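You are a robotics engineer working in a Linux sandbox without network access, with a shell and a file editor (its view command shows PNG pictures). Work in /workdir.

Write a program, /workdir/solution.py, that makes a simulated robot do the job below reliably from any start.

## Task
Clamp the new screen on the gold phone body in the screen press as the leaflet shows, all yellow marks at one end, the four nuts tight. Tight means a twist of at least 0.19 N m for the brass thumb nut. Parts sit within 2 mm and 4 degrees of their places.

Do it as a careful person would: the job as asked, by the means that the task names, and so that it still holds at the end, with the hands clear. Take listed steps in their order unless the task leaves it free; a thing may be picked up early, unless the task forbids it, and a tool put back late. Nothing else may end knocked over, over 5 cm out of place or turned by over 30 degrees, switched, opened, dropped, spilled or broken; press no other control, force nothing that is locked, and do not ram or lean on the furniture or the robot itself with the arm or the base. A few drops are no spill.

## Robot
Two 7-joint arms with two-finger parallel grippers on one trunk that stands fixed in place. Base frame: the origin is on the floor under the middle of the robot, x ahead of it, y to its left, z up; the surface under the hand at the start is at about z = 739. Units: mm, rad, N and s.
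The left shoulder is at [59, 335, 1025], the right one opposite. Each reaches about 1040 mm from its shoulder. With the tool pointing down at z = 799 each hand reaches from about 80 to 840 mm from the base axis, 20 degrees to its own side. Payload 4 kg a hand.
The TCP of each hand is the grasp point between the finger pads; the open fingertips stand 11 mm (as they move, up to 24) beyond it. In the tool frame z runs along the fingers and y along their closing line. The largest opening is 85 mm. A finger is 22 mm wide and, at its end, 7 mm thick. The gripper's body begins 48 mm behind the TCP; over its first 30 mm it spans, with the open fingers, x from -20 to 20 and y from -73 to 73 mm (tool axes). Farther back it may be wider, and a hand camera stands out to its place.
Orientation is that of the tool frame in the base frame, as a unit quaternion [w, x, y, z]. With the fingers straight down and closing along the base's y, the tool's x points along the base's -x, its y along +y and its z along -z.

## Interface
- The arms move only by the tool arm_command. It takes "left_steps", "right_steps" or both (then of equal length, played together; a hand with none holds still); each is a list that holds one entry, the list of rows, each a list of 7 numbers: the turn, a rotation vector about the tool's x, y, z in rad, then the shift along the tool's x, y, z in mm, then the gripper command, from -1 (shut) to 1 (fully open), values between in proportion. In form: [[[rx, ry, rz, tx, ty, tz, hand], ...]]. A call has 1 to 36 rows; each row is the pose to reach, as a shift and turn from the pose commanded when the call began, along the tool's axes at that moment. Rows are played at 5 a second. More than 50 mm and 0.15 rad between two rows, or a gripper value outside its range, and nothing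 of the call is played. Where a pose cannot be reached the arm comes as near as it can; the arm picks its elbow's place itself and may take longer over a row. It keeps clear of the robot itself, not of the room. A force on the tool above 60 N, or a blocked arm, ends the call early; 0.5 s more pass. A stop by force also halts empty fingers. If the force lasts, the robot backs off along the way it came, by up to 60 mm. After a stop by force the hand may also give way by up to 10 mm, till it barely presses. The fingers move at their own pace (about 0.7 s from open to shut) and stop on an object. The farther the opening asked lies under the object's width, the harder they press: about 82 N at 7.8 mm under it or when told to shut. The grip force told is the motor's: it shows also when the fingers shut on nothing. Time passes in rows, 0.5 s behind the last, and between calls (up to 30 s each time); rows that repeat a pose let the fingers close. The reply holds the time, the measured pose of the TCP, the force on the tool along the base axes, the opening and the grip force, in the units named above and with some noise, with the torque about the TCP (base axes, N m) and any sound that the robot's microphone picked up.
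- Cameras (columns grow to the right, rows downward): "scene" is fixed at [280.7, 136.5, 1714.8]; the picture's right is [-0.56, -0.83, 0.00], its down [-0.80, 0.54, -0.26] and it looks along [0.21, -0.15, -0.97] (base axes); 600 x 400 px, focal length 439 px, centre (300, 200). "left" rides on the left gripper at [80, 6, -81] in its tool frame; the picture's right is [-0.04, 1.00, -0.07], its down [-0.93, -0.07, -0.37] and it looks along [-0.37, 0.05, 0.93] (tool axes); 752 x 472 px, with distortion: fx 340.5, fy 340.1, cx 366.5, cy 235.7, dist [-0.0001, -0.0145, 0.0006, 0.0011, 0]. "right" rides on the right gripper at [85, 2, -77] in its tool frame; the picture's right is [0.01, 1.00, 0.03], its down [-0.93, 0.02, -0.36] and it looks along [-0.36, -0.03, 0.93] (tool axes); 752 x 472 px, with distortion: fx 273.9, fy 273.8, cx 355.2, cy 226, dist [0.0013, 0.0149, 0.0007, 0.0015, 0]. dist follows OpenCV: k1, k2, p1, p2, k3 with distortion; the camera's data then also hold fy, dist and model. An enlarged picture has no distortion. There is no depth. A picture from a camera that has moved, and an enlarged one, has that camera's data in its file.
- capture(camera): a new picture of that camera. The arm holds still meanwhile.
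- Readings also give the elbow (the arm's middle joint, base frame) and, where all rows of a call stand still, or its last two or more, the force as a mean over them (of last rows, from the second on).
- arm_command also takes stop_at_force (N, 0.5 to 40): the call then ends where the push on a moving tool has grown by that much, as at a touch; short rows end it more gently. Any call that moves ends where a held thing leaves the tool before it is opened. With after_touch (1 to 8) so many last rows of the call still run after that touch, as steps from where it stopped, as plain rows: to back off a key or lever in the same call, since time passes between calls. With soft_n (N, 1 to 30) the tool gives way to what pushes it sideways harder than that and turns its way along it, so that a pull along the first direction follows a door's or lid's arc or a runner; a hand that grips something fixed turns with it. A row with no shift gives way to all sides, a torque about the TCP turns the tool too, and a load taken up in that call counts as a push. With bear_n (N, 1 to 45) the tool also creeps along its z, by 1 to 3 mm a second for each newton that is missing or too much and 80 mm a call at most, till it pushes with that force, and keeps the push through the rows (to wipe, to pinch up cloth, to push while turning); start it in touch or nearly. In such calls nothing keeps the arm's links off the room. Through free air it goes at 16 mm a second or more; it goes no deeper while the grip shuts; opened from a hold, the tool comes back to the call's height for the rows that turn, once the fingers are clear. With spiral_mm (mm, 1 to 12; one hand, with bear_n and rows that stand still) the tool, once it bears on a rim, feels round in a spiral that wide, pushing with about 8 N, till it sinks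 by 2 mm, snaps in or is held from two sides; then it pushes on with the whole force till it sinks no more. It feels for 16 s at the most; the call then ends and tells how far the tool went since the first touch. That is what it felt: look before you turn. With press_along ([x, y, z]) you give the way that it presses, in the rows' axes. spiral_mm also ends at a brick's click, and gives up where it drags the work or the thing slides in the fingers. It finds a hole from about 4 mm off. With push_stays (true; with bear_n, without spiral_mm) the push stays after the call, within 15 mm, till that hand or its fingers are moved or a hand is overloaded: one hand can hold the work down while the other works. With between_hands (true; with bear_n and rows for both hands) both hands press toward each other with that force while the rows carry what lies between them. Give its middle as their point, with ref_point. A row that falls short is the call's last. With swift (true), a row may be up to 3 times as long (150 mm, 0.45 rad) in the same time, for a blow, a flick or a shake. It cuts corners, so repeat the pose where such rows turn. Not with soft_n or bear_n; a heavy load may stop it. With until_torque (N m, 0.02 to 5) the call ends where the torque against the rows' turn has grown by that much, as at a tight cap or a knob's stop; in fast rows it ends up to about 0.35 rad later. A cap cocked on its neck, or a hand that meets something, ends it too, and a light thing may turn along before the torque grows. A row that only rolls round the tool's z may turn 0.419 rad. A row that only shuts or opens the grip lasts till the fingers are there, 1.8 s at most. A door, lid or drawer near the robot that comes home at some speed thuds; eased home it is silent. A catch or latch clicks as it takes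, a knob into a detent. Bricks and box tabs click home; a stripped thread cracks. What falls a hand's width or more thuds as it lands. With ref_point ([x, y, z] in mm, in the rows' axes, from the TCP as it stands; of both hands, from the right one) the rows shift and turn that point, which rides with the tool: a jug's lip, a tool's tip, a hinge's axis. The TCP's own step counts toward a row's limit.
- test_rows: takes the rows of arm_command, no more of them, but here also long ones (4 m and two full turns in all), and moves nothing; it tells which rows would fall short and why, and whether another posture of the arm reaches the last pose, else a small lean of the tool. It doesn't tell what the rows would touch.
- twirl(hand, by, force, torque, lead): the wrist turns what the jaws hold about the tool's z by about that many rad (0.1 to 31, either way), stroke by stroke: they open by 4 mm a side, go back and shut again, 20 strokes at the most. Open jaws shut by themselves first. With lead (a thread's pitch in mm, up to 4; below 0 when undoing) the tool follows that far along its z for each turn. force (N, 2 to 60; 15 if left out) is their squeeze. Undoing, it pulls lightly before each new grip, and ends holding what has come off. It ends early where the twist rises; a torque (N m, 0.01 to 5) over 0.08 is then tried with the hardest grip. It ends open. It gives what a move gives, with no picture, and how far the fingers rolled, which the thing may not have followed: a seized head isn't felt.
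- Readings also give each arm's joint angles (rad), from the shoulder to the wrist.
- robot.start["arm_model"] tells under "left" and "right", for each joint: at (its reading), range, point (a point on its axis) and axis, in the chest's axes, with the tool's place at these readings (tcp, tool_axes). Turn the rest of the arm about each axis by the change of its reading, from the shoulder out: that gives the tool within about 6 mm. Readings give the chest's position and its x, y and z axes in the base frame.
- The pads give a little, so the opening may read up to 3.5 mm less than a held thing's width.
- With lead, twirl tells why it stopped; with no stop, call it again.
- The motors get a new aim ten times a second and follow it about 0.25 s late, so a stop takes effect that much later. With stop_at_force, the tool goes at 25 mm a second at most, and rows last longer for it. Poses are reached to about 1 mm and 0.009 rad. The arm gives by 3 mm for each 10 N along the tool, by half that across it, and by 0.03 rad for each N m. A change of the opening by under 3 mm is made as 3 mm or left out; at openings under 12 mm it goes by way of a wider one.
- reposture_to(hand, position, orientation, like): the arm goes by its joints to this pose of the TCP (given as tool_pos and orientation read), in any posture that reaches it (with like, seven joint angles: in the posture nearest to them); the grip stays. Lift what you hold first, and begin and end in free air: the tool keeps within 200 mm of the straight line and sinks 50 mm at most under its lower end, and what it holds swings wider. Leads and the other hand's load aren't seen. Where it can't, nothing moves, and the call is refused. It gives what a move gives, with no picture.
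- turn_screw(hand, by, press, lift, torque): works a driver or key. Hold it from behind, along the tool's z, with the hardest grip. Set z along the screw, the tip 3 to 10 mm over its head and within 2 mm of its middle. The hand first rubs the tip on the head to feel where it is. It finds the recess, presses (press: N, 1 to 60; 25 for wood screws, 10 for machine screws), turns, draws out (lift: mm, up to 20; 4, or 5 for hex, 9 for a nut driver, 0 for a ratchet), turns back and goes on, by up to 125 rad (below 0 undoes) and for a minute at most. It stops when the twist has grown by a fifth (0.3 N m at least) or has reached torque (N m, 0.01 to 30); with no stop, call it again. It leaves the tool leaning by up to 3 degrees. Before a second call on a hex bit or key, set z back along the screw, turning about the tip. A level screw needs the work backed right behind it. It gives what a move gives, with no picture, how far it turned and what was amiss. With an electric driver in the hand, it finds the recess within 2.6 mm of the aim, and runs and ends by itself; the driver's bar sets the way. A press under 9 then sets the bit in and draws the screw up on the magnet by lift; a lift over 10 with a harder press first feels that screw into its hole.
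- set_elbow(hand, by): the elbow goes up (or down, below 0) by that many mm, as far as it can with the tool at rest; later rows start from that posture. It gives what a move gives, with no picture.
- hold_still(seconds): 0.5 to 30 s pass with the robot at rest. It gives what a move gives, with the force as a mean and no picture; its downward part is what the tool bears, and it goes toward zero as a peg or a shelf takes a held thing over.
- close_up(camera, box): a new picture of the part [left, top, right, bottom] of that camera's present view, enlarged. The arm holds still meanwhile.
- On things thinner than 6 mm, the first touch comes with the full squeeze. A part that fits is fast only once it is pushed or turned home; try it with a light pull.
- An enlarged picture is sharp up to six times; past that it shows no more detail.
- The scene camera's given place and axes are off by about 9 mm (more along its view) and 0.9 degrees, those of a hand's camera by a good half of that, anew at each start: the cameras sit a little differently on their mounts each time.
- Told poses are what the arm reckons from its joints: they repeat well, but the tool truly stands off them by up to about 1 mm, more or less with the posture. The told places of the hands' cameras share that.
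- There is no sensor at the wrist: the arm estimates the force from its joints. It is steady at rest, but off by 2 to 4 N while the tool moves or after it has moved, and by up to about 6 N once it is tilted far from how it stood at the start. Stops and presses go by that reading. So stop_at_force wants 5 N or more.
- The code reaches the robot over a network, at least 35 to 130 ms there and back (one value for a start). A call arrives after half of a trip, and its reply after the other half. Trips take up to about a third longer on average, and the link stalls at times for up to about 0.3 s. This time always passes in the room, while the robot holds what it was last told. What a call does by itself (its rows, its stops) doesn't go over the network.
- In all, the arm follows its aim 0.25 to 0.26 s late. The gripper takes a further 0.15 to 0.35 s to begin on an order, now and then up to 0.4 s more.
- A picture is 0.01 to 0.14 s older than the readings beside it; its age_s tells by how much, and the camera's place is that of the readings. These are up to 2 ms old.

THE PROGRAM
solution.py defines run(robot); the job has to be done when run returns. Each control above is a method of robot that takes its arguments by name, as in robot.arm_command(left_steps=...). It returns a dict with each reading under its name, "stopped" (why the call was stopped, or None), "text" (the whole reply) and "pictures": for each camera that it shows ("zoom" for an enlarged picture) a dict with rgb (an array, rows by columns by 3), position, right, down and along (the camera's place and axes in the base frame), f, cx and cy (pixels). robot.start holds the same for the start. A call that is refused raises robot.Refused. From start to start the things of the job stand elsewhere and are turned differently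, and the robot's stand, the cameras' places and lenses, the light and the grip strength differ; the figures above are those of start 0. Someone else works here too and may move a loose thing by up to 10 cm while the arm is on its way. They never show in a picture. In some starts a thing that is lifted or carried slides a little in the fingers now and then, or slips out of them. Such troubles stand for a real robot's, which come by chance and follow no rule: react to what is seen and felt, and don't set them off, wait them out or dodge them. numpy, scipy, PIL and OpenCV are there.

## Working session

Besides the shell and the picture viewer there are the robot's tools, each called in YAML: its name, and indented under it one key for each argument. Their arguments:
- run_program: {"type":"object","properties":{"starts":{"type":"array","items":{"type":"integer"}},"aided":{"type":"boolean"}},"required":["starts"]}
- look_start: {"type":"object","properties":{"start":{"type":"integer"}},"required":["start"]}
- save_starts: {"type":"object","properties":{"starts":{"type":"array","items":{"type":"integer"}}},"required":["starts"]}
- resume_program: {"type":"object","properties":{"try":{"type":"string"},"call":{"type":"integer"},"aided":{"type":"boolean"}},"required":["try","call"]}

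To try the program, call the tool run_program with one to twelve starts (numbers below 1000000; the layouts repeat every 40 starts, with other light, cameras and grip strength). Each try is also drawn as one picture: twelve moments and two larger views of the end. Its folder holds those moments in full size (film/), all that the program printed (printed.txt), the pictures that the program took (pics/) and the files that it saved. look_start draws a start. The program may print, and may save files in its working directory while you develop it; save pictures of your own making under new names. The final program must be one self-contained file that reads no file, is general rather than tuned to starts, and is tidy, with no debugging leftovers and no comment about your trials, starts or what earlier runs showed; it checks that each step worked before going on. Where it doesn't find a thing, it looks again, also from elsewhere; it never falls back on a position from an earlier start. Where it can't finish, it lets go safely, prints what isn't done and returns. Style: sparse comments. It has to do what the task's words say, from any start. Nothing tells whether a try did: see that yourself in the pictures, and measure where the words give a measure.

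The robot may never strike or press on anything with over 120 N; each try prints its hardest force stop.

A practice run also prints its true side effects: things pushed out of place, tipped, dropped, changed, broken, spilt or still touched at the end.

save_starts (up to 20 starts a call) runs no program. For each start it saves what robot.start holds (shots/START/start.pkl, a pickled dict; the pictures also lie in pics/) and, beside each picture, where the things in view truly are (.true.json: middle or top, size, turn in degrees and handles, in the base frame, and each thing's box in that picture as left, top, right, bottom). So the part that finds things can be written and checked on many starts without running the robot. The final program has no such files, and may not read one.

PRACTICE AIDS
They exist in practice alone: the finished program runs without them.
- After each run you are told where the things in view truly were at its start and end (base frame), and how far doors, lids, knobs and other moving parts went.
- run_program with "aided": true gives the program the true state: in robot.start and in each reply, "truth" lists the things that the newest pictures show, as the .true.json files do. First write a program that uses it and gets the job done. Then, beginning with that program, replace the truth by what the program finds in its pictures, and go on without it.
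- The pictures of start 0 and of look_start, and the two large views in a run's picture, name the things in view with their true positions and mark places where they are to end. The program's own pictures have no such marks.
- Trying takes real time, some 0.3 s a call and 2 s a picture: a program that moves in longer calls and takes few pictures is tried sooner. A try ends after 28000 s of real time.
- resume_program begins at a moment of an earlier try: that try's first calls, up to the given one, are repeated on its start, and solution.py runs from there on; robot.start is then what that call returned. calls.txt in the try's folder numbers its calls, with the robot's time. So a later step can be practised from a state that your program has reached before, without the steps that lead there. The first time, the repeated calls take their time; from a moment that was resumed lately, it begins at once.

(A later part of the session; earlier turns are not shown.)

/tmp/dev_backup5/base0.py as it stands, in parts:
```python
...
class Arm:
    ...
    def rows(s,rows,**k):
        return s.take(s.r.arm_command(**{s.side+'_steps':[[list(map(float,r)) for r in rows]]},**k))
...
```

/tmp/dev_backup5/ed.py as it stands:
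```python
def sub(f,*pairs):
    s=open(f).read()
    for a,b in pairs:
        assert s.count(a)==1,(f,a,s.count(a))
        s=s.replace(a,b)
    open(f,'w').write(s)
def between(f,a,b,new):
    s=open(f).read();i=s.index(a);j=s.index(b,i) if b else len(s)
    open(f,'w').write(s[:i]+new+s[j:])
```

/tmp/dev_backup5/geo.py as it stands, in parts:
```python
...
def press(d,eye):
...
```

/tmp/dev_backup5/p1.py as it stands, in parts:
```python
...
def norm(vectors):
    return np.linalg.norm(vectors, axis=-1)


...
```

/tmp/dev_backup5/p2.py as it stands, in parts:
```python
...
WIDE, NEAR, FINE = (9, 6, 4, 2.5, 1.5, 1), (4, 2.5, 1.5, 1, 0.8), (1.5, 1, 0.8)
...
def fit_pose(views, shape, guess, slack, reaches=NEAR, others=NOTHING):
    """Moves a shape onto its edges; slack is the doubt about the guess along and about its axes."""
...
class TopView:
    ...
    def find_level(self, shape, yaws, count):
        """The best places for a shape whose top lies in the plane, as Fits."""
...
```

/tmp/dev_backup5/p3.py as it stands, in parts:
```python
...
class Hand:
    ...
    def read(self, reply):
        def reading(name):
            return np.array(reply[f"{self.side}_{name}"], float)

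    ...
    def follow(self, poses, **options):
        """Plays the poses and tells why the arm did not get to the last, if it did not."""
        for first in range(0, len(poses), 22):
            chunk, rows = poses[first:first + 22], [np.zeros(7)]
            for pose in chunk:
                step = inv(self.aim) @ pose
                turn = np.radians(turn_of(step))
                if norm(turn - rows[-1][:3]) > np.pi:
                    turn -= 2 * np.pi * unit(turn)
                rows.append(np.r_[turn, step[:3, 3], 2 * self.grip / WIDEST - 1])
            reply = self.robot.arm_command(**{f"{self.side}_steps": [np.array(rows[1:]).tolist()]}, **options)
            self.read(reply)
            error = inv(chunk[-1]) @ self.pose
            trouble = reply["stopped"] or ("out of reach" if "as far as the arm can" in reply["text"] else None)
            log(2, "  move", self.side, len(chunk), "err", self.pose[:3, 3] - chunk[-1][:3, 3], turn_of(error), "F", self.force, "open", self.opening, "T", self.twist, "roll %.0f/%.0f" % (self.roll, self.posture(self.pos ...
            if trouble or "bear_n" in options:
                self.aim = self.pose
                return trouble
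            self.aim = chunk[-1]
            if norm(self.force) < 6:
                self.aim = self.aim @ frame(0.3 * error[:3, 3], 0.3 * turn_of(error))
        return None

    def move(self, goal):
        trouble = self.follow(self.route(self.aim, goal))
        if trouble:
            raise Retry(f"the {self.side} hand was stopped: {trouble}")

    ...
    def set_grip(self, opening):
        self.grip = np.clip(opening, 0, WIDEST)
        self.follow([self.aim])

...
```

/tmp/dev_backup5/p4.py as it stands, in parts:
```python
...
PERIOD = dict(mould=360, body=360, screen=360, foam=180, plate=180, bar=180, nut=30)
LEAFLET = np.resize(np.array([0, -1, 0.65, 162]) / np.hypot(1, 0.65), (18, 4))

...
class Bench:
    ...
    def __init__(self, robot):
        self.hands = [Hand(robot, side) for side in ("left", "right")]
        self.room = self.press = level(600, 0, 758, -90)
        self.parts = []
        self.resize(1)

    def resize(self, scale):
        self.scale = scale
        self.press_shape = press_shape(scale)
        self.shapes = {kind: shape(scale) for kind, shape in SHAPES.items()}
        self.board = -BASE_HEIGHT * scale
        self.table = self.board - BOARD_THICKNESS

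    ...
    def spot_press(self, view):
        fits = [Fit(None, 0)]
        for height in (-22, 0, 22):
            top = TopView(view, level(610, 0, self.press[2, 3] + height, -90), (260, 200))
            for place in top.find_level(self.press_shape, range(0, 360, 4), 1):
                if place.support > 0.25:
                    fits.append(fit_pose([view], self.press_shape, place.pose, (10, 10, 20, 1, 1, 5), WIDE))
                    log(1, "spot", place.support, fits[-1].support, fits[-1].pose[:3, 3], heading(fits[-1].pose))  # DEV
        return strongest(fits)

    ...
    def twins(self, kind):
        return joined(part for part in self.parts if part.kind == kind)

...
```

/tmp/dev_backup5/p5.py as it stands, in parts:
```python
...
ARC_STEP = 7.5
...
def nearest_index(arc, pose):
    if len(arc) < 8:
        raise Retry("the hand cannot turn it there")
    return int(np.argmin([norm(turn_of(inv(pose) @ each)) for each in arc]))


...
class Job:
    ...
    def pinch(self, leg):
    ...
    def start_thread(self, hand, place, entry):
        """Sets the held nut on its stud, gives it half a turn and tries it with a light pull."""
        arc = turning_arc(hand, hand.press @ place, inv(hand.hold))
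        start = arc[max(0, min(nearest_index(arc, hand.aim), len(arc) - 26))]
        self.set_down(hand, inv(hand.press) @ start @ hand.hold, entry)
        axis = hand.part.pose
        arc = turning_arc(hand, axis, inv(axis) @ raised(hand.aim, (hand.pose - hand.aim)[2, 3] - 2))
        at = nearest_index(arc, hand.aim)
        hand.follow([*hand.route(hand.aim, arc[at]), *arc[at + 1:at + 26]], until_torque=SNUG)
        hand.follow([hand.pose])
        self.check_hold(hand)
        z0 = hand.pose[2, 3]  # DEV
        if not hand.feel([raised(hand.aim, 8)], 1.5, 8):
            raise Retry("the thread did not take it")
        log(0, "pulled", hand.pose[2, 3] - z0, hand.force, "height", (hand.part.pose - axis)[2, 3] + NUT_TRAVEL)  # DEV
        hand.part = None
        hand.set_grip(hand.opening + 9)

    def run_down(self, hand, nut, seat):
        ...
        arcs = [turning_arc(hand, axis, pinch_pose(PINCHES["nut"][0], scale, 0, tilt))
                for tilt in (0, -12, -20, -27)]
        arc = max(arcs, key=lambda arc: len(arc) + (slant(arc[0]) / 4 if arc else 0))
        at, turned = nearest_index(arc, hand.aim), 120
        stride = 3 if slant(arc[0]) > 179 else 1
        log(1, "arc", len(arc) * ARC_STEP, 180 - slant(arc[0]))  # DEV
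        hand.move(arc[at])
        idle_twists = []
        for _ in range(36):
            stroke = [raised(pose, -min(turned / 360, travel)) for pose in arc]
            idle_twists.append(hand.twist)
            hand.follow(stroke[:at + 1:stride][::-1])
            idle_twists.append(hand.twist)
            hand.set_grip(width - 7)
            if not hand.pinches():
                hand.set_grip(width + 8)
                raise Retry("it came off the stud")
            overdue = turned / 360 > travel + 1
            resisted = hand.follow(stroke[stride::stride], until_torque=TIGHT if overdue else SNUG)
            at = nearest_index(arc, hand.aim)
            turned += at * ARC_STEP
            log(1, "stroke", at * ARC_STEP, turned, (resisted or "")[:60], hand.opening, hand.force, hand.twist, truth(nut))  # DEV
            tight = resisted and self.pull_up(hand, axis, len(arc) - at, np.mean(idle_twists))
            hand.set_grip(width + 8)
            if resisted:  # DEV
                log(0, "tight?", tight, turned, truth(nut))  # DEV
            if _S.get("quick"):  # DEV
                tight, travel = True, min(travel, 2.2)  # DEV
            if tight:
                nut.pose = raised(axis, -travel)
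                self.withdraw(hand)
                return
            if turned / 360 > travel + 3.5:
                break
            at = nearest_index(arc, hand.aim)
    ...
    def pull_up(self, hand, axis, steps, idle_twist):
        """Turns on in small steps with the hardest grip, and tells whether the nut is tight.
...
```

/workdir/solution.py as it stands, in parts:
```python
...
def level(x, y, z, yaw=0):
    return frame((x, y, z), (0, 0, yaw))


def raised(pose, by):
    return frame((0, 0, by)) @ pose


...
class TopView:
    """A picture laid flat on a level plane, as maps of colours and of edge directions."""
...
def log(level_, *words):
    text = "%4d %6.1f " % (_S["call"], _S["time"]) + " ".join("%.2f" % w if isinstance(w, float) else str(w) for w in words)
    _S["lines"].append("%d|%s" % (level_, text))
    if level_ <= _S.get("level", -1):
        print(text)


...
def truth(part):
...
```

```bash
cd /workdir && python - <<'EOF'
import sys; sys.path.insert(0,'dev')
from ed import sub
sub('dev/p3.py',('if trouble or "bear_n" in options:','if trouble:'))
sub('dev/p5.py',
 ('for _ in range(36):','for _ in range(50):'),
 ('''            at = nearest_index(arc, hand.aim)
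            turned += at * ARC_STEP
            log(1, "stroke", at * ARC_STEP, turned, (resisted or "")[:60], hand.opening, hand.force, hand.twist, truth(nut))  # DEV
            tight = resisted and self.pull_up(hand, axis, len(arc) - at, np.mean(idle_twists))
            hand.set_grip(width + 8)
''','''            steps_left = len(arc) - nearest_index(arc, hand.aim)
            log(1, "stroke", (len(arc) - steps_left) * ARC_STEP, turned, (resisted or "")[:60], hand.opening, hand.force, hand.twist, truth(nut))  # DEV
            tight = resisted and self.pull_up(hand, axis, steps_left, np.mean(idle_twists))
            hand.set_grip(width + 8)
            at = nearest_index(arc, hand.aim)
            turned += at * ARC_STEP
'''),
 ('''                break
            at = nearest_index(arc, hand.aim)
            if resisted:
''','''                break
            if resisted:
'''))
sub('dev/p4.py',
 ('self.room = self.press = level(600, 0, 758, -90)','self.room = self.press = SEARCH_AREA'),
 ('LEAFLET = np.resize(','SEARCH_AREA = level(610, 0, 758, -90)\nLEAFLET = np.resize('),
 ('TopView(view, level(610, 0, self.press[2, 3] + height, -90), (260, 200))','TopView(view, raised(SEARCH_AREA, (self.press - SEARCH_AREA)[2, 3] + height), (260, 200))'))
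EOF
python build.py final && (python -m pyflakes solution.py 2>/dev/null || echo "no pyflakes"); awk 'length>112{print FILENAME": "FNR": "length}' solution.py; grep -nE "DEV|_S\b|\blog\(|truth|where\(" solution.py | grep -v "np\.\(log\|where\)"
python - <<'EOF'
import re,ast
s=open('/workdir/solution.py').read()
t=ast.parse(s)
names=set()
for n in ast.walk(t):
    if isinstance(n,(ast.FunctionDef,ast.ClassDef)): names.add(n.name)
for n in t.body:
    if isinstance(n,ast.Assign):
        for x in n.targets:
            for y in ast.walk(x):
                if isinstance(y,ast.Name): names.add(y.id)
    if isinstance(n,(ast.Import,ast.ImportFrom)):
        for a in n.names: names.add(a.asname or a.name)
for n in ast.walk(t):
    if isinstance(n,ast.Attribute) and isinstance(n.ctx,ast.Store): names.add(n.attr)
print([n for n in names if len(re.findall(r'\b'+n+r'\b',s))<2])
EOF
```

```text
1578 lines
no pyflakes
solution.py: 764: 115
solution.py: 924: 116
solution.py: 966: 113
solution.py: 995: 113
solution.py: 1055: 114
solution.py: 1155: 115
['run']
```

```bash
cd /workdir && awk 'length>110{print FNR": "$0}' solution.py
```

```text
628:         self.opening, self.force, self.twist = reading("opening"), reading("ft_force"), reading("ft_torque")[2]
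691:             trouble = reply["stopped"] or ("out of reach" if "as far as the arm can" in reply["text"] else None)
764:     for first, pitch, roll in itertools.product(range(0, 180 if PERIOD[kind] == 180 else 360, 90), pitches, rolls):
924:             sightings.append((view.told, rows[:, :3] / self.scale, rows[:, 3:7] @ view.pose, 4 * rows[:, 7] ** 0.5))
966:             rough = fit_pose([view], whole, known @ level(x, y, 0, yaw), (5, 5, 0.3, 0.05, 0.05, 4), NEAR, loose)
995:             for pose, score in TopView(view, plane, (215, 130), self.twins(kind)).find_level(shape, yaws, count):
1055:             fresh = all(each.kind != part.kind or norm((each.pose - part.pose)[:2, 3]) > 70 for each in inspected)
1097: TIPS = [(0, tilt, 0) for tilt in (0, -25, 25, -55, 55, -80, 80)] + [(lean, 0, 0) for lean in (-20, 20, -40, 40)]
1155:             cost = pinch[5] + 2 * self.failures[pinch] + max(-tilt, 1.5 * tilt) * tilt_cost + abs(lean) * lean_cost
1201:                     if effort < least and all(map(hand.reaches, hand.route(*map(bench.lifted, (start, end))))):
```

```bash
cd /workdir && python - <<'EOF'
import sys; sys.path.insert(0,'dev')
from ed import sub
sub('dev/p3.py',
 ('''        self.opening, self.force, self.twist = reading("opening"), reading("ft_force"), reading("ft_torque")[2]
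''','''        self.opening = reading("opening")
        self.force, self.twist = reading("ft_force"), reading("ft_torque")[2]
'''),
 ('''            trouble = reply["stopped"] or ("out of reach" if "as far as the arm can" in reply["text"] else None)
''','''            fell_short = "as far as the arm can" in reply["text"]
            trouble = reply["stopped"] or ("out of reach" if fell_short else None)
'''))
sub('dev/p4.py',
 ('''    for first, pitch, roll in itertools.product(range(0, 180 if PERIOD[kind] == 180 else 360, 90), pitches, rolls):
''','''    quarters = range(0, 180 if PERIOD[kind] == 180 else 360, 90)
    for first, pitch, roll in itertools.product(quarters, pitches, rolls):
'''),
 ('''            sightings.append((view.told, rows[:, :3] / self.scale, rows[:, 3:7] @ view.pose, 4 * rows[:, 7] ** 0.5))
''','''            points, planes, weight = rows[:, :3] / self.scale, rows[:, 3:7] @ view.pose, 4 * rows[:, 7] ** 0.5
            sightings.append((view.told, points, planes, weight))
'''),
 ('''            rough = fit_pose([view], whole, known @ level(x, y, 0, yaw), (5, 5, 0.3, 0.05, 0.05, 4), NEAR, loose)
''','''            guess = known @ level(x, y, 0, yaw)
            rough = fit_pose([view], whole, guess, (5, 5, 0.3, 0.05, 0.05, 4), NEAR, loose)
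'''),
 ('''            for pose, score in TopView(view, plane, (215, 130), self.twins(kind)).find_level(shape, yaws, count):
''','''            top = TopView(view, plane, (215, 130), self.twins(kind))
            for pose, score in top.find_level(shape, yaws, count):
'''),
 ('''            fresh = all(each.kind != part.kind or norm((each.pose - part.pose)[:2, 3]) > 70 for each in inspected)
''','''            fresh = all(norm((each.pose - part.pose)[:2, 3]) > 70
                        for each in inspected if each.kind == part.kind)
'''))
sub('dev/p5.py',
 ('''TIPS = [(0, tilt, 0) for tilt in (0, -25, 25, -55, 55, -80, 80)] + [(lean, 0, 0) for lean in (-20, 20, -40, 40)]
''','''TIPS = [*((0, tilt, 0) for tilt in (0, -25, 25, -55, 55, -80, 80)),
        *((lean, 0, 0) for lean in (-20, 20, -40, 40))]
'''),
 ('''            cost = pinch[5] + 2 * self.failures[pinch] + max(-tilt, 1.5 * tilt) * tilt_cost + abs(lean) * lean_cost
''','''            cost = (pinch[5] + 2 * self.failures[pinch]
                    + max(-tilt, 1.5 * tilt) * tilt_cost + abs(lean) * lean_cost)
'''))
EOF
python build.py
```

```text
1683 lines
```

run_program:
  starts: [0,3,4,10,15,16,18,8]

```text
start 0: the program ran to its end; ended at 789 s after 361 calls; force stops 0; side effects: none; picture: runs/021_start0/film.png
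truly, at the start (base frame, mm): green mould end middle [657.0, 89.0, 757.0], turned -174.0 degrees; blue clamp bar middle [526.0, 299.0, 756.0], turned 90.0 degrees; green mould end middle [667.0, -14.0, 757.0], turned -174.0 degrees; blue clamp bar middle [603.0, -239.0, 756.0], turned 105.0 degrees; gold phone body middle [653.0, -132.0, 756.0], turned -120.0 degrees; new white screen middle [600.0, 203.0, 754.0], turned 83.0 degrees; orange foam pad middle [555.0, -148.0, 753.0], turned -84.0 degrees; black pressure plate middle [516.0, 207.0, 756.0], turned 75.0 degrees; brass thumb nut middle [508.0, 356.0, 752.0], turned -85.0 degrees; brass thumb nut middle [575.0, 360.0, 752.0], turned 127.0 degrees; brass thumb nut middle [567.0, -289.0, 752.0], turned -174.0 degrees; brass thumb nut middle [642.0, -266.0, 752.0], turned -161.0 degrees; blue contact plate middle [582.0, -427.0, 756.0], turned -84.0 degrees; screen press middle [560.0, 27.0, 773.0], turned -84.0 degrees; green radio board middle [662.0, -419.0, 756.0], turned -84.0 degrees; grey job board middle [589.0, 30.0, 746.0], turned -84.0 degrees
truly, at the end (base frame, mm): green mould end middle [554.0, 86.0, 770.0], turned 96.0 degrees; blue clamp bar middle [557.0, 57.0, 791.0], turned 96.0 degrees; green mould end middle [566.0, -35.0, 770.0], turned -84.0 degrees; blue clamp bar middle [563.0, -6.0, 791.0], turned 96.0 degrees; new white screen middle [560.0, 25.0, 773.0], turned -84.0 degrees; orange foam pad middle [560.0, 26.0, 777.0], turned -84.0 degrees; black pressure plate middle [560.0, 26.0, 783.0], turned 96.0 degrees; brass thumb nut middle [509.0, 53.0, 802.0], turned -163.0 degrees; brass thumb nut middle [604.0, 63.0, 802.0], turned 54.0 degrees; brass thumb nut middle [515.0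, -11.0, 802.0], turned -158.0 degrees; brass thumb nut middle [611.0, -1.0, 802.0], turned -124.0 degrees; blue contact plate middle [582.0, -427.0, 756.0], turned -84.0 degrees; green radio board middle [662.0, -419.0, 756.0], turned -84.0 degrees; test fixture middle [616.0, -560.0, 765.0], turned -84.0 degrees; beige job board middle [641.0, -558.0, 747.0], turned -84.0 degrees
Trying the nut again: the fingers met something
 361  788.9 end: real 1624 cpu 19 retries 1

start 3: the program ran to its end; ended at 808 s after 373 calls; force stops 0; side effects: none; picture: runs/021_start3/film.png
truly, at the start (base frame, mm): green mould end middle [660.0, -2.0, 768.0], turned -175.0 degrees; blue clamp bar middle [558.0, 229.0, 768.0], turned -84.0 degrees; green mould end middle [652.0, -100.0, 768.0], turned -6.0 degrees; blue clamp bar middle [565.0, -326.0, 768.0], turned 91.0 degrees; gold phone body middle [612.0, -227.0, 767.0], turned 78.0 degrees; new white screen middle [612.0, 131.0, 765.0], turned -111.0 degrees; orange foam pad middle [524.0, -228.0, 764.0], turned -89.0 degrees; black pressure plate middle [507.0, 133.0, 768.0], turned -127.0 degrees; brass thumb nut middle [529.0, 278.0, 763.0], turned 151.0 degrees; brass thumb nut middle [574.0, 293.0, 763.0], turned -159.0 degrees; brass thumb nut middle [520.0, -370.0, 763.0], turned 110.0 degrees; brass thumb nut middle [605.0, -362.0, 763.0], turned 173.0 degrees; screen press middle [547.0, -49.0, 785.0], turned -89.0 degrees; grey job board middle [576.0, -48.0, 756.0], turned -89.0 degrees
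truly, at the end (base frame, mm): green mould end middle [546.0, 15.0, 782.0], turned 91.0 degrees; blue clamp bar middle [546.0, -15.0, 804.0], turned -89.0 degrees; green mould end middle [547.0, -112.0, 782.0], turned -89.0 degrees; blue clamp bar middle [547.0, -81.0, 804.0], turned 90.0 degrees; gold phone body middle [547.0, -48.0, 779.0], turned -89.0 degrees; new white screen middle [546.0, -47.0, 785.0], turned -89.0 degrees; orange foam pad middle [546.0, -48.0, 789.0], turned -90.0 degrees; black pressure plate middle [546.0, -48.0, 796.0], turned -89.0 degrees; brass thumb nut middle [596.0, -15.0, 815.0], turned -178.0 degrees; brass thumb nut middle [496.0, -16.0, 815.0], turned -139.0 degrees; brass thumb nut middle [497.0, -82.0, 815.0], turned -131.0 degrees; brass thumb nut middle [597.0, -81.0, 815.0], turned -68.0 degrees; blue contact plate middle [537.0, -505.0, 766.0], turned -107.0 degrees; test fixture middle [515.0, -643.0, 776.0], turned -107.0 degrees; green radio board middle [615.0, -530.0, 766.0], turned -107.0 degrees; beige job board middle [540.0, -651.0, 758.0], turned -107.0 degrees
Trying the body again: it slipped out of the fingers
 373  807.6 end: real 1805 cpu 27 retries 1

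start 4: the program ran to its end; ended at 774 s after 370 calls; force stops 0; side effects: none; picture: runs/021_start4/film.png
truly, at the start (base frame, mm): green mould end middle [655.0, -16.0, 766.0], turned 176.0 degrees; blue clamp bar middle [595.0, 209.0, 763.0], turned -77.0 degrees; green mould end middle [640.0, -134.0, 766.0], turned 174.0 degrees; blue clamp bar middle [552.0, -342.0, 765.0], turned 89.0 degrees; gold phone body middle [537.0, 97.0, 765.0], turned 80.0 degrees; new white screen middle [626.0, 101.0, 763.0], turned 96.0 degrees; orange foam pad middle [505.0, -245.0, 763.0], turned -96.0 degrees; black pressure plate middle [593.0, -246.0, 765.0], turned 102.0 degrees; brass thumb nut middle [550.0, 251.0, 761.0], turned -117.0 degrees; brass thumb nut middle [617.0, 252.0, 761.0], turned -65.0 degrees; brass thumb nut middle [505.0, -389.0, 761.0], turned 18.0 degrees; brass thumb nut middle [581.0, -395.0, 761.0], turned -76.0 degrees; screen press middle [546.0, -71.0, 782.0], turned -96.0 degrees; grey job board middle [574.0, -74.0, 755.0], turned -96.0 degrees; green radio board middle [495.0, -509.0, 763.0], turned -85.0 degrees; blue contact plate middle [421.0, -515.0, 763.0], turned -85.0 degrees
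truly, at the end (base frame, mm): green mould end middle [553.0, -12.0, 779.0], turned 84.0 degrees; blue clamp bar middle [544.0, -103.0, 800.0], turned -96.0 degrees; green mould end middle [540.0, -132.0, 779.0], turned -96.0 degrees; blue clamp bar middle [550.0, -41.0, 800.0], turned 84.0 degrees; gold phone body middle [547.0, -73.0, 776.0], turned -96.0 degrees; black pressure plate middle [546.0, -72.0, 792.0], turned 84.0 degrees; brass thumb nut middle [503.0, -36.0, 811.0], turned -61.0 degrees; brass thumb nut middle [597.0, -46.0, 811.0], turned -8.0 degrees; brass thumb nut middle [496.0, -98.0, 811.0], turned 177.0 degrees; brass thumb nut middle [590.0, -108.0, 811.0], turned 84.0 degrees; blue contact plate middle [421.0, -515.0, 763.0], turned -85.0 degrees; green radio board middle [495.0, -509.0, 763.0], turned -85.0 degrees; test fixture middle [451.0, -640.0, 772.0], turned -85.0 degrees; beige job board middle [474.0, -637.0, 756.0], turned -85.0 degrees; red press cover middle [484.0, -763.0, 771.0], turned -85.0 degrees; black logic board middle [542.0, -758.0, 763.0], turned -85.0 degrees
Trying the bar again: it is not where it was
 370  774.2 end: real 1550 cpu 27 retries 1

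start 10: the program ran to its end; ended at 174 s after 94 calls; force stops 0; side effects: none; picture: runs/021_start10/film.png
truly, at the start (base frame, mm): green mould end middle [743.0, 49.0, 757.0], turned 21.0 degrees; blue clamp bar middle [636.0, 265.0, 756.0], turned -87.0 degrees; green mould end middle [736.0, -83.0, 757.0], turned 172.0 degrees; blue clamp bar middle [664.0, -298.0, 756.0], turned 74.0 degrees; gold phone body middle [715.0, -211.0, 756.0], turned 106.0 degrees; new white screen middle [684.0, 165.0, 754.0], turned -102.0 degrees; orange foam pad middle [621.0, -200.0, 753.0], turned -87.0 degrees; black pressure plate middle [595.0, 151.0, 756.0], turned 93.0 degrees; brass thumb nut middle [583.0, 309.0, 752.0], turned -125.0 degrees; brass thumb nut middle [649.0, 321.0, 752.0], turned 16.0 degrees; brass thumb nut middle [618.0, -333.0, 752.0], turned 14.0 degrees; brass thumb nut middle [683.0, -364.0, 752.0], turned 16.0 degrees; screen press middle [636.0, -18.0, 773.0], turned -87.0 degrees; grey job board middle [665.0, -16.0, 746.0], turned -87.0 degrees; blue contact plate middle [658.0, -483.0, 755.0], turned -91.0 degrees; green radio board middle [735.0, -484.0, 755.0], turned -91.0 degrees
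truly, at the end (base frame, mm): green mould end middle [633.0, 43.0, 769.0], turned 92.0 degrees; blue clamp bar middle [636.0, 265.0, 756.0], turned -87.0 degrees; green mould end middle [639.0, -78.0, 769.0], turned -87.0 degrees; blue clamp bar middle [664.0, -298.0, 756.0], turned 74.0 degrees; gold phone body middle [636.0, -18.0, 767.0], turned -87.0 degrees; new white screen middle [710.0, 64.0, 755.0], turned -70.0 degrees; orange foam pad middle [621.0, -200.0, 753.0], turned -87.0 degrees; black pressure plate middle [595.0, 151.0, 756.0], turned 93.0 degrees; brass thumb nut middle [583.0, 309.0, 752.0], turned -125.0 degrees; brass thumb nut middle [649.0, 321.0, 752.0], turned 16.0 degrees; brass thumb nut middle [618.0, -333.0, 752.0], turned 14.0 degrees; brass thumb nut middle [683.0, -364.0, 752.0], turned 16.0 degrees; blue contact plate middle [658.0, -483.0, 755.0], turned -91.0 degrees
Trying the screen again: it slipped out of the fingers
Not done, as the screen cannot be reached. Still to fit: screen, foam, plate, bar, bar, nut, nut, nut, nut.
  94  174.4 end: real 227 cpu 19 retries 1

start 15: the program ran to its end; ended at 956 s after 467 calls; force stops 0; side effects: none; picture: runs/021_start15/film.png
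truly, at the start (base frame, mm): green mould end middle [737.0, -57.0, 767.0], turned -9.0 degrees; blue clamp bar middle [668.0, 193.0, 767.0], turned -95.0 degrees; green mould end middle [731.0, -150.0, 767.0], turned 175.0 degrees; blue clamp bar middle [621.0, -370.0, 767.0], turned -95.0 degrees; gold phone body middle [611.0, 83.0, 767.0], turned 76.0 degrees; new white screen middle [707.0, 92.0, 765.0], turned -77.0 degrees; orange foam pad middle [590.0, -267.0, 763.0], turned -95.0 degrees; black pressure plate middle [670.0, -276.0, 767.0], turned 102.0 degrees; brass thumb nut middle [621.0, 248.0, 762.0], turned 147.0 degrees; brass thumb nut middle [711.0, 233.0, 762.0], turned -164.0 degrees; brass thumb nut middle [596.0, -415.0, 762.0], turned 30.0 degrees; brass thumb nut middle [654.0, -442.0, 762.0], turned -142.0 degrees; screen press middle [630.0, -88.0, 782.0], turned -95.0 degrees; grey job board middle [659.0, -90.0, 757.0], turned -95.0 degrees; blue contact plate middle [574.0, -548.0, 766.0], turned -90.0 degrees; green radio board middle [653.0, -548.0, 766.0], turned -90.0 degrees
truly, at the end (base frame, mm): green mould end middle [625.0, -145.0, 779.0], turned -95.0 degrees; blue clamp bar middle [628.0, -118.0, 799.0], turned -95.0 degrees; green mould end middle [635.0, -30.0, 779.0], turned 85.0 degrees; blue clamp bar middle [633.0, -58.0, 799.0], turned -95.0 degrees; gold phone body middle [630.0, -88.0, 777.0], turned -95.0 degrees; new white screen middle [630.0, -87.0, 782.0], turned -95.0 degrees; orange foam pad middle [630.0, -88.0, 786.0], turned -94.0 degrees; black pressure plate middle [630.0, -89.0, 792.0], turned 85.0 degrees; brass thumb nut middle [587.0, -54.0, 810.0], turned -177.0 degrees; brass thumb nut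 middle [677.0, -61.0, 810.0], turned -123.0 degrees; brass thumb nut middle [672.0, -121.0, 810.0], turned 171.0 degrees; brass thumb nut middle [582.0, -114.0, 810.0], turned 0.0 degrees; blue contact plate middle [574.0, -548.0, 766.0], turned -90.0 degrees; green radio board middle [653.0, -548.0, 766.0], turned -90.0 degrees; test fixture middle [593.0, -682.0, 775.0], turned -90.0 degrees; beige job board middle [618.0, -682.0, 758.0], turned -90.0 degrees
 467  956.3 end: real 2179 cpu 19 retries 0

start 16: the program ran to its end; ended at 785 s after 373 calls; force stops 0; side effects: none; picture: runs/021_start16/film.png
truly, at the start (base frame, mm): green mould end middle [767.0, 64.0, 748.0], turned 168.0 degrees; blue clamp bar middle [665.0, 274.0, 748.0], turned -83.0 degrees; green mould end middle [753.0, -41.0, 748.0], turned 178.0 degrees; blue clamp bar middle [660.0, -277.0, 748.0], turned 76.0 degrees; gold phone body middle [641.0, 165.0, 748.0], turned 81.0 degrees; new white screen middle [722.0, 177.0, 746.0], turned -91.0 degrees; orange foam pad middle [633.0, -182.0, 745.0], turned -91.0 degrees; black pressure plate middle [706.0, -182.0, 748.0], turned 82.0 degrees; brass thumb nut middle [663.0, 336.0, 744.0], turned 178.0 degrees; brass thumb nut middle [729.0, 318.0, 744.0], turned -11.0 degrees; brass thumb nut middle [623.0, -324.0, 744.0], turned 86.0 degrees; brass thumb nut middle [704.0, -350.0, 744.0], turned -90.0 degrees; screen press middle [660.0, -2.0, 764.0], turned -91.0 degrees; grey job board middle [688.0, -2.0, 738.0], turned -91.0 degrees
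truly, at the end (base frame, mm): green mould end middle [663.0, 56.0, 761.0], turned 88.0 degrees; blue clamp bar middle [662.0, 29.0, 781.0], turned -92.0 degrees; green mould end middle [659.0, -60.0, 761.0], turned -92.0 degrees; blue clamp bar middle [661.0, -32.0, 781.0], turned 87.0 degrees; gold phone body middle [661.0, -2.0, 758.0], turned -92.0 degrees; new white screen middle [661.0, -2.0, 763.0], turned -92.0 degrees; orange foam pad middle [661.0, -1.0, 767.0], turned -92.0 degrees; black pressure plate middle [661.0, -2.0, 773.0], turned 88.0 degrees; brass thumb nut middle [617.0, 30.0, 791.0], turned -125.0 degrees; brass thumb nut middle [708.0, 27.0, 791.0], turned 57.0 degrees; brass thumb nut middle [705.0, -33.0, 791.0], turned -69.0 degrees; brass thumb nut middle [615.0, -30.0, 791.0], turned 45.0 degrees; blue contact plate middle [587.0, -463.0, 746.0], turned -90.0 degrees; green radio board middle [661.0, -463.0, 746.0], turned -90.0 degrees; test fixture middle [606.0, -588.0, 755.0], turned -90.0 degrees; beige job board middle [629.0, -588.0, 739.0], turned -90.0 degrees
Trying the nut again: it slipped out of the fingers
 373  785.3 end: real 1726 cpu 23 retries 1

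start 18: the program ran to its end; ended at 918 s after 409 calls; force stops 0; side effects: none; picture: runs/021_start18/film.png
truly, at the start (base frame, mm): green mould end middle [744.0, 162.0, 761.0], turned 176.0 degrees; blue clamp bar middle [646.0, 367.0, 761.0], turned 99.0 degrees; green mould end middle [752.0, 50.0, 761.0], turned -174.0 degrees; blue clamp bar middle [685.0, -175.0, 761.0], turned 101.0 degrees; gold phone body middle [621.0, 265.0, 760.0], turned 98.0 degrees; new white screen middle [693.0, 269.0, 758.0], turned 99.0 degrees; orange foam pad middle [626.0, -85.0, 758.0], turned -87.0 degrees; black pressure plate middle [725.0, -71.0, 761.0], turned -80.0 degrees; brass thumb nut middle [603.0, 422.0, 756.0], turned 168.0 degrees; brass thumb nut middle [663.0, 421.0, 756.0], turned -133.0 degrees; brass thumb nut middle [633.0, -223.0, 756.0], turned 68.0 degrees; brass thumb nut middle [699.0, -211.0, 756.0], turned 106.0 degrees; blue contact plate middle [602.0, -433.0, 759.0], turned -72.0 degrees; green radio board middle [675.0, -410.0, 759.0], turned -72.0 degrees; screen press middle [641.0, 90.0, 777.0], turned -87.0 degrees; grey job board middle [671.0, 92.0, 750.0], turned -87.0 degrees
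truly, at the end (base frame, mm): green mould end middle [639.0, 150.0, 773.0], turned 94.0 degrees; blue clamp bar middle [639.0, 121.0, 795.0], turned 93.0 degrees; green mould end middle [645.0, 30.0, 773.0], turned -88.0 degrees; blue clamp bar middle [643.0, 59.0, 795.0], turned 93.0 degrees; gold phone body middle [642.0, 90.0, 771.0], turned -87.0 degrees; new white screen middle [643.0, 90.0, 776.0], turned -87.0 degrees; orange foam pad middle [641.0, 89.0, 780.0], turned -87.0 degrees; black pressure plate middle [642.0, 91.0, 787.0], turned -87.0 degrees; brass thumb nut middle [687.0, 124.0, 805.0], turned -22.0 degrees; brass thumb nut middle [690.0, 61.0, 805.0], turned 47.0 degrees; brass thumb nut middle [596.0, 56.0, 805.0], turned -29.0 degrees; brass thumb nut middle [593.0, 119.0, 805.0], turned 12.0 degrees; blue contact plate middle [602.0, -433.0, 759.0], turned -72.0 degrees; green radio board middle [675.0, -410.0, 759.0], turned -72.0 degrees
 409  918.1 end: real 1850 cpu 24 retries 0

start 8: the program ran to its end; ended at 962 s after 423 calls; force stops 0; side effects: none; picture: runs/021_start8/film.png
truly, at the start (base frame, mm): green mould end middle [765.0, -5.0, 752.0], turned 177.0 degrees; blue clamp bar middle [697.0, 227.0, 752.0], turned -92.0 degrees; green mould end middle [769.0, -103.0, 752.0], turned 171.0 degrees; blue clamp bar middle [681.0, -346.0, 752.0], turned -92.0 degrees; gold phone body middle [635.0, 125.0, 752.0], turned -83.0 degrees; new white screen middle [746.0, 119.0, 750.0], turned 92.0 degrees; orange foam pad middle [644.0, -243.0, 748.0], turned -92.0 degrees; black pressure plate middle [733.0, -245.0, 752.0], turned -92.0 degrees; brass thumb nut middle [674.0, 287.0, 747.0],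 turned 135.0 degrees; brass thumb nut middle [719.0, 273.0, 747.0], turned 168.0 degrees; brass thumb nut middle [630.0, -388.0, 747.0], turned 9.0 degrees; brass thumb nut middle [719.0, -416.0, 747.0], turned 163.0 degrees; screen press middle [674.0, -59.0, 768.0], turned -92.0 degrees; grey job board middle [704.0, -60.0, 742.0], turned -92.0 degrees; blue contact plate middle [611.0, -521.0, 751.0], turned -95.0 degrees; green radio board middle [692.0, -528.0, 751.0], turned -95.0 degrees
truly, at the end (base frame, mm): green mould end middle [679.0, -2.0, 765.0], turned 83.0 degrees; blue clamp bar middle [669.0, -91.0, 785.0], turned -97.0 degrees; green mould end middle [666.0, -118.0, 765.0], turned -98.0 degrees; blue clamp bar middle [676.0, -30.0, 785.0], turned -97.0 degrees; gold phone body middle [673.0, -60.0, 762.0], turned -97.0 degrees; new white screen middle [673.0, -60.0, 767.0], turned -97.0 degrees; orange foam pad middle [673.0, -59.0, 771.0], turned -96.0 degrees; black pressure plate middle [672.0, -59.0, 777.0], turned -97.0 degrees; brass thumb nut middle [630.0, -24.0, 796.0], turned 80.0 degrees; brass thumb nut middle [721.0, -35.0, 796.0], turned 101.0 degrees; brass thumb nut middle [714.0, -96.0, 796.0], turned 95.0 degrees; brass thumb nut middle [623.0, -85.0, 796.0], turned -179.0 degrees; blue contact plate middle [611.0, -521.0, 751.0], turned -95.0 degrees; green radio board middle [692.0, -528.0, 751.0], turned -95.0 degrees; test fixture middle [621.0, -660.0, 761.0], turned -95.0 degrees; beige job board middle [646.0, -662.0, 743.0], turned -95.0 degrees
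Trying the nut again: the fingers did not get hold
 423  961.7 end: real 1930 cpu 24 retries 1
```

View /workdir/runs/021_start10/film.png

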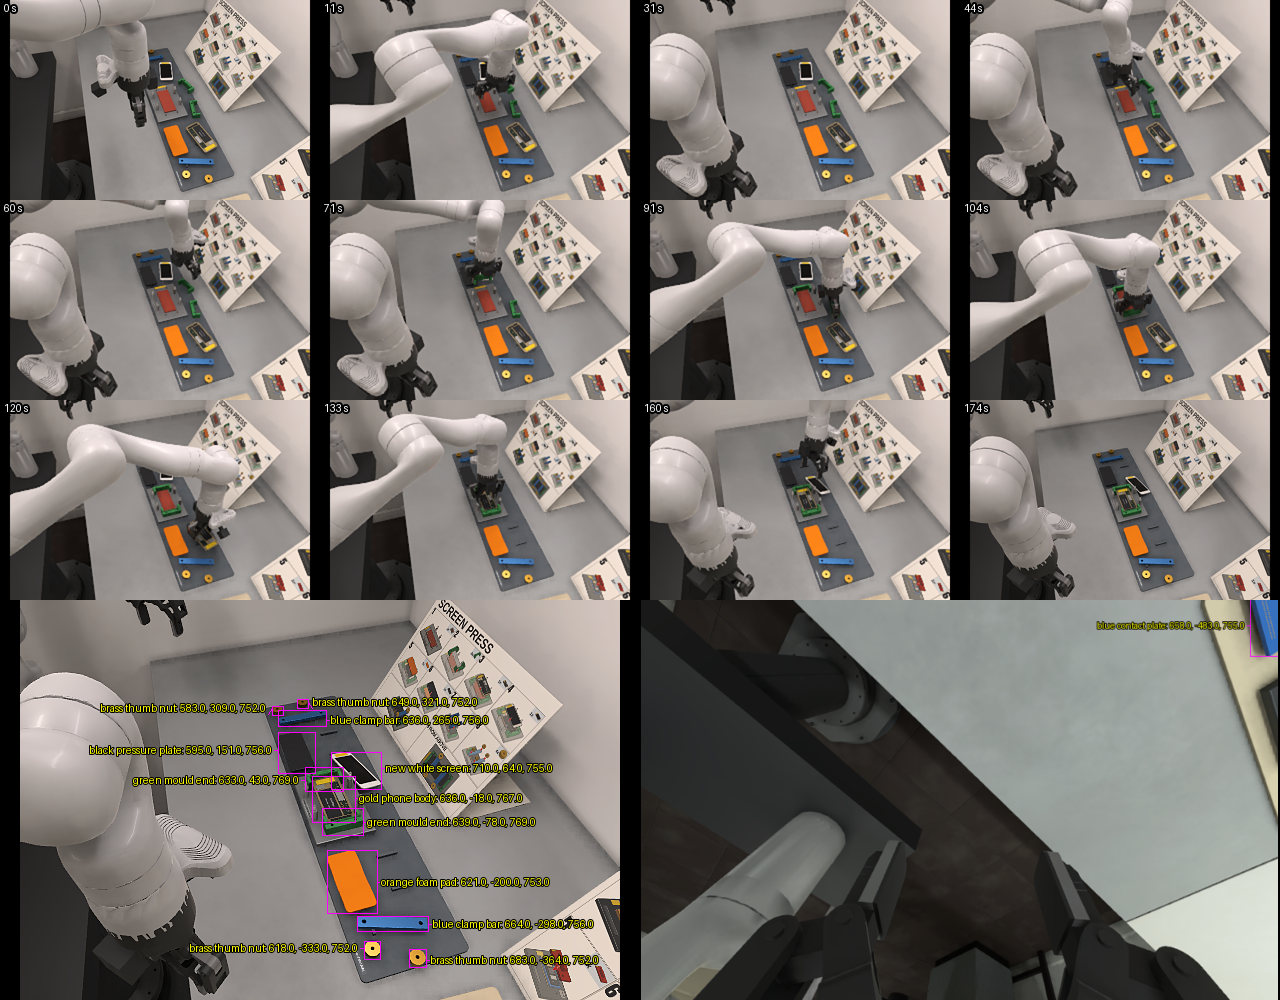

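```bash
cd /workdir && grep -vE "^[23]\|" runs/021_start10/log.txt | tail -22 | cut -c1-220; ls runs/021_start10/pics | tail -12; cat dev/lg.sh dev/rp.py; ls dev
```

```text
1|  57   98.8 sight mould 0.91 c1.00 [ 0.07 -0.36 -1.67] [ 0.23  0.07 -0.05] 
1|  59  101.6 sight mould 0.94 c1.00 [-0.15  0.25  0.46] [-0.18  0.1  -0.02] 
1|  60  104.3 down mould [0.64 0.41 0.22] [-0.9  0.2  7.7]
1|  63  107.4 locate mould (68.4 0.5 20.7 y90.2 s0.5) 0.94 c1.00 [0.45 0.32 0.36] [-0.44 -0.25  0.25] 
0|  63  107.4 placed mould off [0.12 0.28 0.17] [-0.43 -0.25  0.28]
1|  63  107.4 plan body ways_to_seat 3.6 right w 57/68 [-0.    0.   12.72] tilt -0 lean -0 roll 264 | tilt 0 lean 0 roll 115 | (0.0 0.0 12.7 y0.0 s0.0)
1|  66  113.9 locate body (198.4 68.4 3.9 y-166.4 s0.1) 0.96 c1.00 [-0.57 -0.06  0.25] [ 0.1  -0.04 -0.06] 
1|  68  118.7 gripped body 57.4 57.1 [-0.8  0.4  2.3] [ 0.23  0.25 -0.26]
1|  73  127.3 sight body 0.96 c1.00 [ 0.43  0.24 -0.38] [ 0.18 -0.12  0.32] 
1|  75  129.5 sight body 0.95 c1.00 [-0.23 -0.5  -0.12] [ 0.01 -0.    0.05] 
1|  76  133.0 down body [0.35 0.05 1.03] [-0.4  0.5  5.2]
1|  79  136.1 locate body (-0.3 0.2 14.7 y0.2 s0.4) 0.99 c1.00 [-0.32  0.2   1.39] [-0.13 -0.32  0.23] 
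0|  79  136.1 placed body off [0.01 0.34 1.24] [-0.12 -0.29  0.2 ]
1|  79  136.1 plan screen ways_to_seat 3.2 left w 57/68 [-0.    0.   15.69] tilt 0 lean -0 roll 274 | tilt 0 lean 0 roll 305 | (0.0 -0.0 15.4 y-0.0 s0.0)
1|  82  142.8 locate screen (-179.0 56.7 -2.8 y-14.8 s0.2) 1.00 c1.00 [ 0.48 -0.37  0.72] [-0.13 -0.05 -0.05] 
1|  84  148.0 gripped screen 57.4 57.1 [-0.6  0.4  0.8] [ 0.41 -0.04  0.15]
0|  87  152.1 RETRY screen it slipped out of the fingers
1|  93  159.5 inspect screen (-25.0 8.2 69.5 y-1.9 s0.3) 3 0.97 (-77.5 77.9 -1.4 y16.6 s18.4) 
1|  93  159.5 plan screen ways_to_seat inf
1|  93  159.5 plan screen ways_aside inf
1|  93  159.5 plan screen ways_to_tip inf
-1|  94  174.4 end: real 227 cpu 19 retries 1
094_zoom.json
094_zoom.png
099_zoom.json
099_zoom.png
103_zoom.json
103_zoom.png
111_zoom.json
111_zoom.png
113_zoom.json
113_zoom.png
116_zoom.json
116_zoom.png
#!/bin/bash
# lg.sh run pattern
grep -hE "$2" /workdir/runs/$1*/log.txt | sed -E 's/^[0-9-]+\| *//; s/ +/ /g; s/\[ /[/g; s/ \]/]/g' | cut -c1-${3:-190}
import pickle,glob,os,numpy as np
from PIL import Image
def load(run):
    d='/workdir/runs/'+run.rstrip('/') if run.endswith('/') else sorted(glob.glob(f'/workdir/runs/{run}*'))[0]
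    R=pickle.load(open(d+'/replies.pkl','rb'))
    files=sorted([f for f in glob.glob(d+'/pics/*.png') if not os.path.basename(f).startswith('000_')],key=lambda f:int(os.path.basename(f).split('_')[0]))
    shots=[i for i,r in enumerate(R) if i and r[2]['pictures']]
    return d,R,dict(zip(shots,files[-len(shots):]))
def picture(run,call):
    d,R,F=load(run);p=dict(list(R[call][2]['pictures'].values())[0]);p['rgb']=np.array(Image.open(F[call]).convert('RGB'));return p
if __name__=='__main__':
    import sys
    sys.path.insert(0,'/workdir/dev')
    from show import mont
    d,R,F=load(sys.argv[1]);cs=[int(a) for a in sys.argv[3:]]
    mont([np.array(Image.open(F[c]).convert('RGB')) for c in cs],int(sys.argv[2]),'/tmp/m.png',sc=min(1,2/int(sys.argv[2])))

class Done(BaseException): pass
class Replay:
    class Refused(Exception): pass
    def __init__(s,run,upto=10**9):
        s.d,s.R,s.F=load(run);s.i=0;s.upto=min(upto,len(s.R)-1)
        s.start=s.R[0][2]
        for c,p in s.start['pictures'].items(): p['rgb']=np.array(Image.open(f'{s.d}/pics/000_{c}.png').convert('RGB'))
    def __getattr__(s,name):
        def call(**k):
            s.i+=1
            if s.i>s.upto: raise Done
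            n,_,d=s.R[s.i]
            if n!=name: print('replay diverges at',s.i,n,name);raise Done
            for p in d['pictures'].values(): p['rgb']=np.array(Image.open(s.F[s.i]).convert('RGB'))
            return d
        return call
def replay(run,upto=10**9,src=None,level=-2):
    r=Replay(run,upto);G={'__name__':'sol'}
    exec(open(src or r.d+'/solution.py').read(),G);G['_S']['level']=level
    fits=[];f0=G['fit_pose']
    def fp(views,shape,guess,slack,*a,**k):
        o=f0(views,shape,guess,slack,*a,**k);fits.append(dict(call=r.i,views=views,shape=shape,guess=guess,slack=slack,rest=a,out=o,truth=G['_S']['truth']));return o
    G['fit_pose']=fp
    job=G['Job'](G['_Recorder'](r))
    try: job.work()
    except Done: pass
    except G['GiveUp'] as e: print('giveup',e)
    G['fit_pose']=f0
    return G,job,fits
def overlay(G,view,shape,pose,others=None,up=1,crop=False):
    import cv2
    im=cv2.resize(np.clip(view.rgb*1.2,0,255).astype(np.uint8),None,fx=up,fy=up)
    M=G['inv'](view.pose)@pose;e=shape.seen_from(G['inv'](M)[:3,3])
    hid=G['blocked'](np.r_[view.fingers,G['NOTHING'] if others is None else others],G['apply'](pose,e[:,:3]),view.pose[:3,3],-0.4)
    px=(view.pixels(G['apply'](M,e[~hid,:3]))+.5)*up-.5
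    for p in px: cv2.circle(im,tuple(int(v) for v in np.round(p*8)),10,(255,0,255),-1,cv2.LINE_AA,3)
    if crop and len(px):
        a=np.maximum(px.min(0)-30,0).astype(int);b=(px.max(0)+30).astype(int);im=im[a[1]:b[1],a[0]:b[0]]
    return im
base0.py
cal0.pkl
calls.sh
corr.pkl
dev.py
dp.py
drops.py
ds.py
dsl.py
ed.py
g1.py
g2.py
g3.py
g4.py
g5.py
geo.py
geo0.pkl
geo1.pkl
geo2.pkl
lg.sh
mkresume.py
nuts.py
ov.py
p1.py
p2.py
p3.py
p4.py
p5.py
quick.py
rp.py
show.py
sm.sh
t1.py
t2.py
t3.py
t4.py
t5.py
```

```bash
cd /workdir && grep -nE "close_up|capture" runs/021_start10/calls.txt | tail -4 | cut -c1-100; python dev/rp.py 021_start10 2 89 91 93; cat dev/drops.py dev/t4.py dev/t5.py dev/mkresume.py dev/quick.py
```

```text
82:82 142.8 s close_up
89:89 153.9 s close_up
91:91 156.2 s close_up
93:93 159.6 s close_up

_fill, _carry = Job.fill, Job.carry
def _fill2(self, seat):
    _S.setdefault("rng", np.random.default_rng(int(self.bench.scale * 1e4) + _S.get("seed", 0)))
    _S["drop"] = seat.kind in _S.get("kinds", SHAPES)
    _fill(self, seat)
    log(0, "seated", seat.kind)
def _carry2(self, hand, pose):
    if not _S.pop("drop", False):
        return _carry(self, hand, pose)
    rng, b = _S["rng"], self.bench
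    hand.move(b.lifted(hand.aim, 10))
    k = 1 if hand.part.kind in ("mould", "nut", "bar") else 0.3
    for _ in range(200):
        share = rng.uniform(0, 1)
        g = frame(share * ((pose @ inv(hand.hold))[:3, 3] - hand.aim[:3, 3]) * (1, 1, 0)) @ hand.aim @ frame(turn=(k * rng.uniform(-35, 35), k * rng.uniform(-30, 45), rng.uniform(-30, 30)))
        g = b.lifted(g, 15)
        if strain_at(b, hand, g) < 2: break
    else:
        g = hand.aim
    hand.move(g)
    hand.set_grip(min(WIDEST, hand.grasp.width + 25))
    hand.part.pose = hand.pose @ hand.hold
    log(0, "DROP", hand.part.kind, b.where(hand.part.pose))
    hand.part = None
    raise Retry("dropped on purpose")
Job.fill, Job.carry = _fill2, _carry2
# replays the first calls of a run with the present code
import sys;sys.path.insert(0,'/workdir/dev')
from rp import *
for run in sys.argv[2:]:
    G,job,fits=replay(run,int(sys.argv[1]),'/workdir/solution.py')
    for l in G['_S']['lines']:
        if any(w in l for w in('found','calibrated','inspect')): print(' '.join(l.split())[2:])
    print([' '.join(l.split()[4:]) for l in G['_S']['lines'] if 'agree' in l])
import sys;sys.path.insert(0,'/workdir/dev')
from rp import *
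import cv2
ims=[]
for run in sys.argv[1:]:
    G,job,fits=replay(run+'/',33)
    b=job.bench;s=b.scale
    fs=[f for f in fits if f['call']>4 and f['out'].support>0.9 and len(f['shape'].rods)>6]
    res=[]
    for name,z,r in (('tip',43.6,1.95),('shoulder',29.5,5.05)):
        sh=G['Shape'](s,13,[G['circle'](32*i,48*j,z,r,12) for i,j in G['CORNERS']],[G['cylinder'](32*i,48*j,1.9 if name=='tip' else 3,0,42) for i,j in G['CORNERS']],patches=[('red',G['grid']([0],[0]))])
        o=[]
        for f in fs:
            p=G['fit_pose'](f['views'],b.press_shape,b.press,(3,3,3,1,1,1)).pose
            q=G['fit_pose'](f['views'],sh,p,(.05,.05,3,.01,.01,.01),(2.5,1.5,1,.8))
            o.append((G['inv'](p)@q.pose)[2,3])
        res.append('%s %.2f +- %.2f'%(name,np.median(o),np.std(o)))
    print(run,'s %.3f'%s,*res)
    f=fs[3];p=G['fit_pose'](f['views'],b.press_shape,b.press,(3,3,3,1,1,1)).pose
    v=f['views'][0];c=v.pixels(G['apply'](G['inv'](v.pose)@p,np.array([(32*i*s,48*j*s,36*s) for i,j in G['CORNERS']])))
    im=overlay(G,v,b.press_shape,p,up=4);im=np.pad(im,((200,200),(200,200),(0,0)))
    ims.append(np.hstack([im[int(y*4)+60:int(y*4)+340,int(x*4)+60:int(x*4)+340] for x,y in c]))
Image.fromarray(np.vstack(ims)).save('/tmp/m.png')
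# mkresume.py run call exp.py : solution.py = current parts + the bench's state at that call + experiment(job)
import sys,base64,subprocess;sys.path.insert(0,'/workdir/dev')
from rp import *
G,job,fits=replay(sys.argv[1],int(sys.argv[2]));b=job.bench
L=lambda a:None if a is None else np.array(a).tolist()
st=dict(scale=float(b.scale),press=L(b.press),parts=[(p.kind,L(p.pose),None if p.seat is None else G['SEATS'].index(p.seat)) for p in b.parts],
  hands=[dict({k:L(getattr(h,k)) for k in('aim','grip','mount','camera_fix','press','hold','parked')},part=b.parts.index(h.part) if h.part in b.parts else None) for h in b.hands])
open('/tmp/state.py','w').write('''
_STATE=%r
def _run(robot):
    robot.start["pictures"]={c:robot.capture(camera=c)["pictures"][c] for c in("left","right")}
    robot.start["arm_model"]={c:dict(point=[0,(58.5,335*k,0)]) for c,k in(("left",1),("right",-1))}
    job=Job(robot);b=job.bench;b.resize(_STATE["scale"]);b.press=np.array(_STATE["press"])
    for k,p,s in _STATE["parts"]:
        b.parts.append(Part(k,b.shapes[k],np.array(p)));b.parts[-1].seat=None if s is None else SEATS[s]
    for h,s in zip(b.hands,_STATE["hands"]):
        for k,v in s.items(): setattr(h,k,np.array(v) if isinstance(v,list) else v)
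        h.part=None if s["part"] is None else b.parts[s["part"]]
    experiment(job)
'''%st)
subprocess.run(['python','/workdir/build.py','/tmp/state.py',*sys.argv[3:]])
_S["quick"]=True
```

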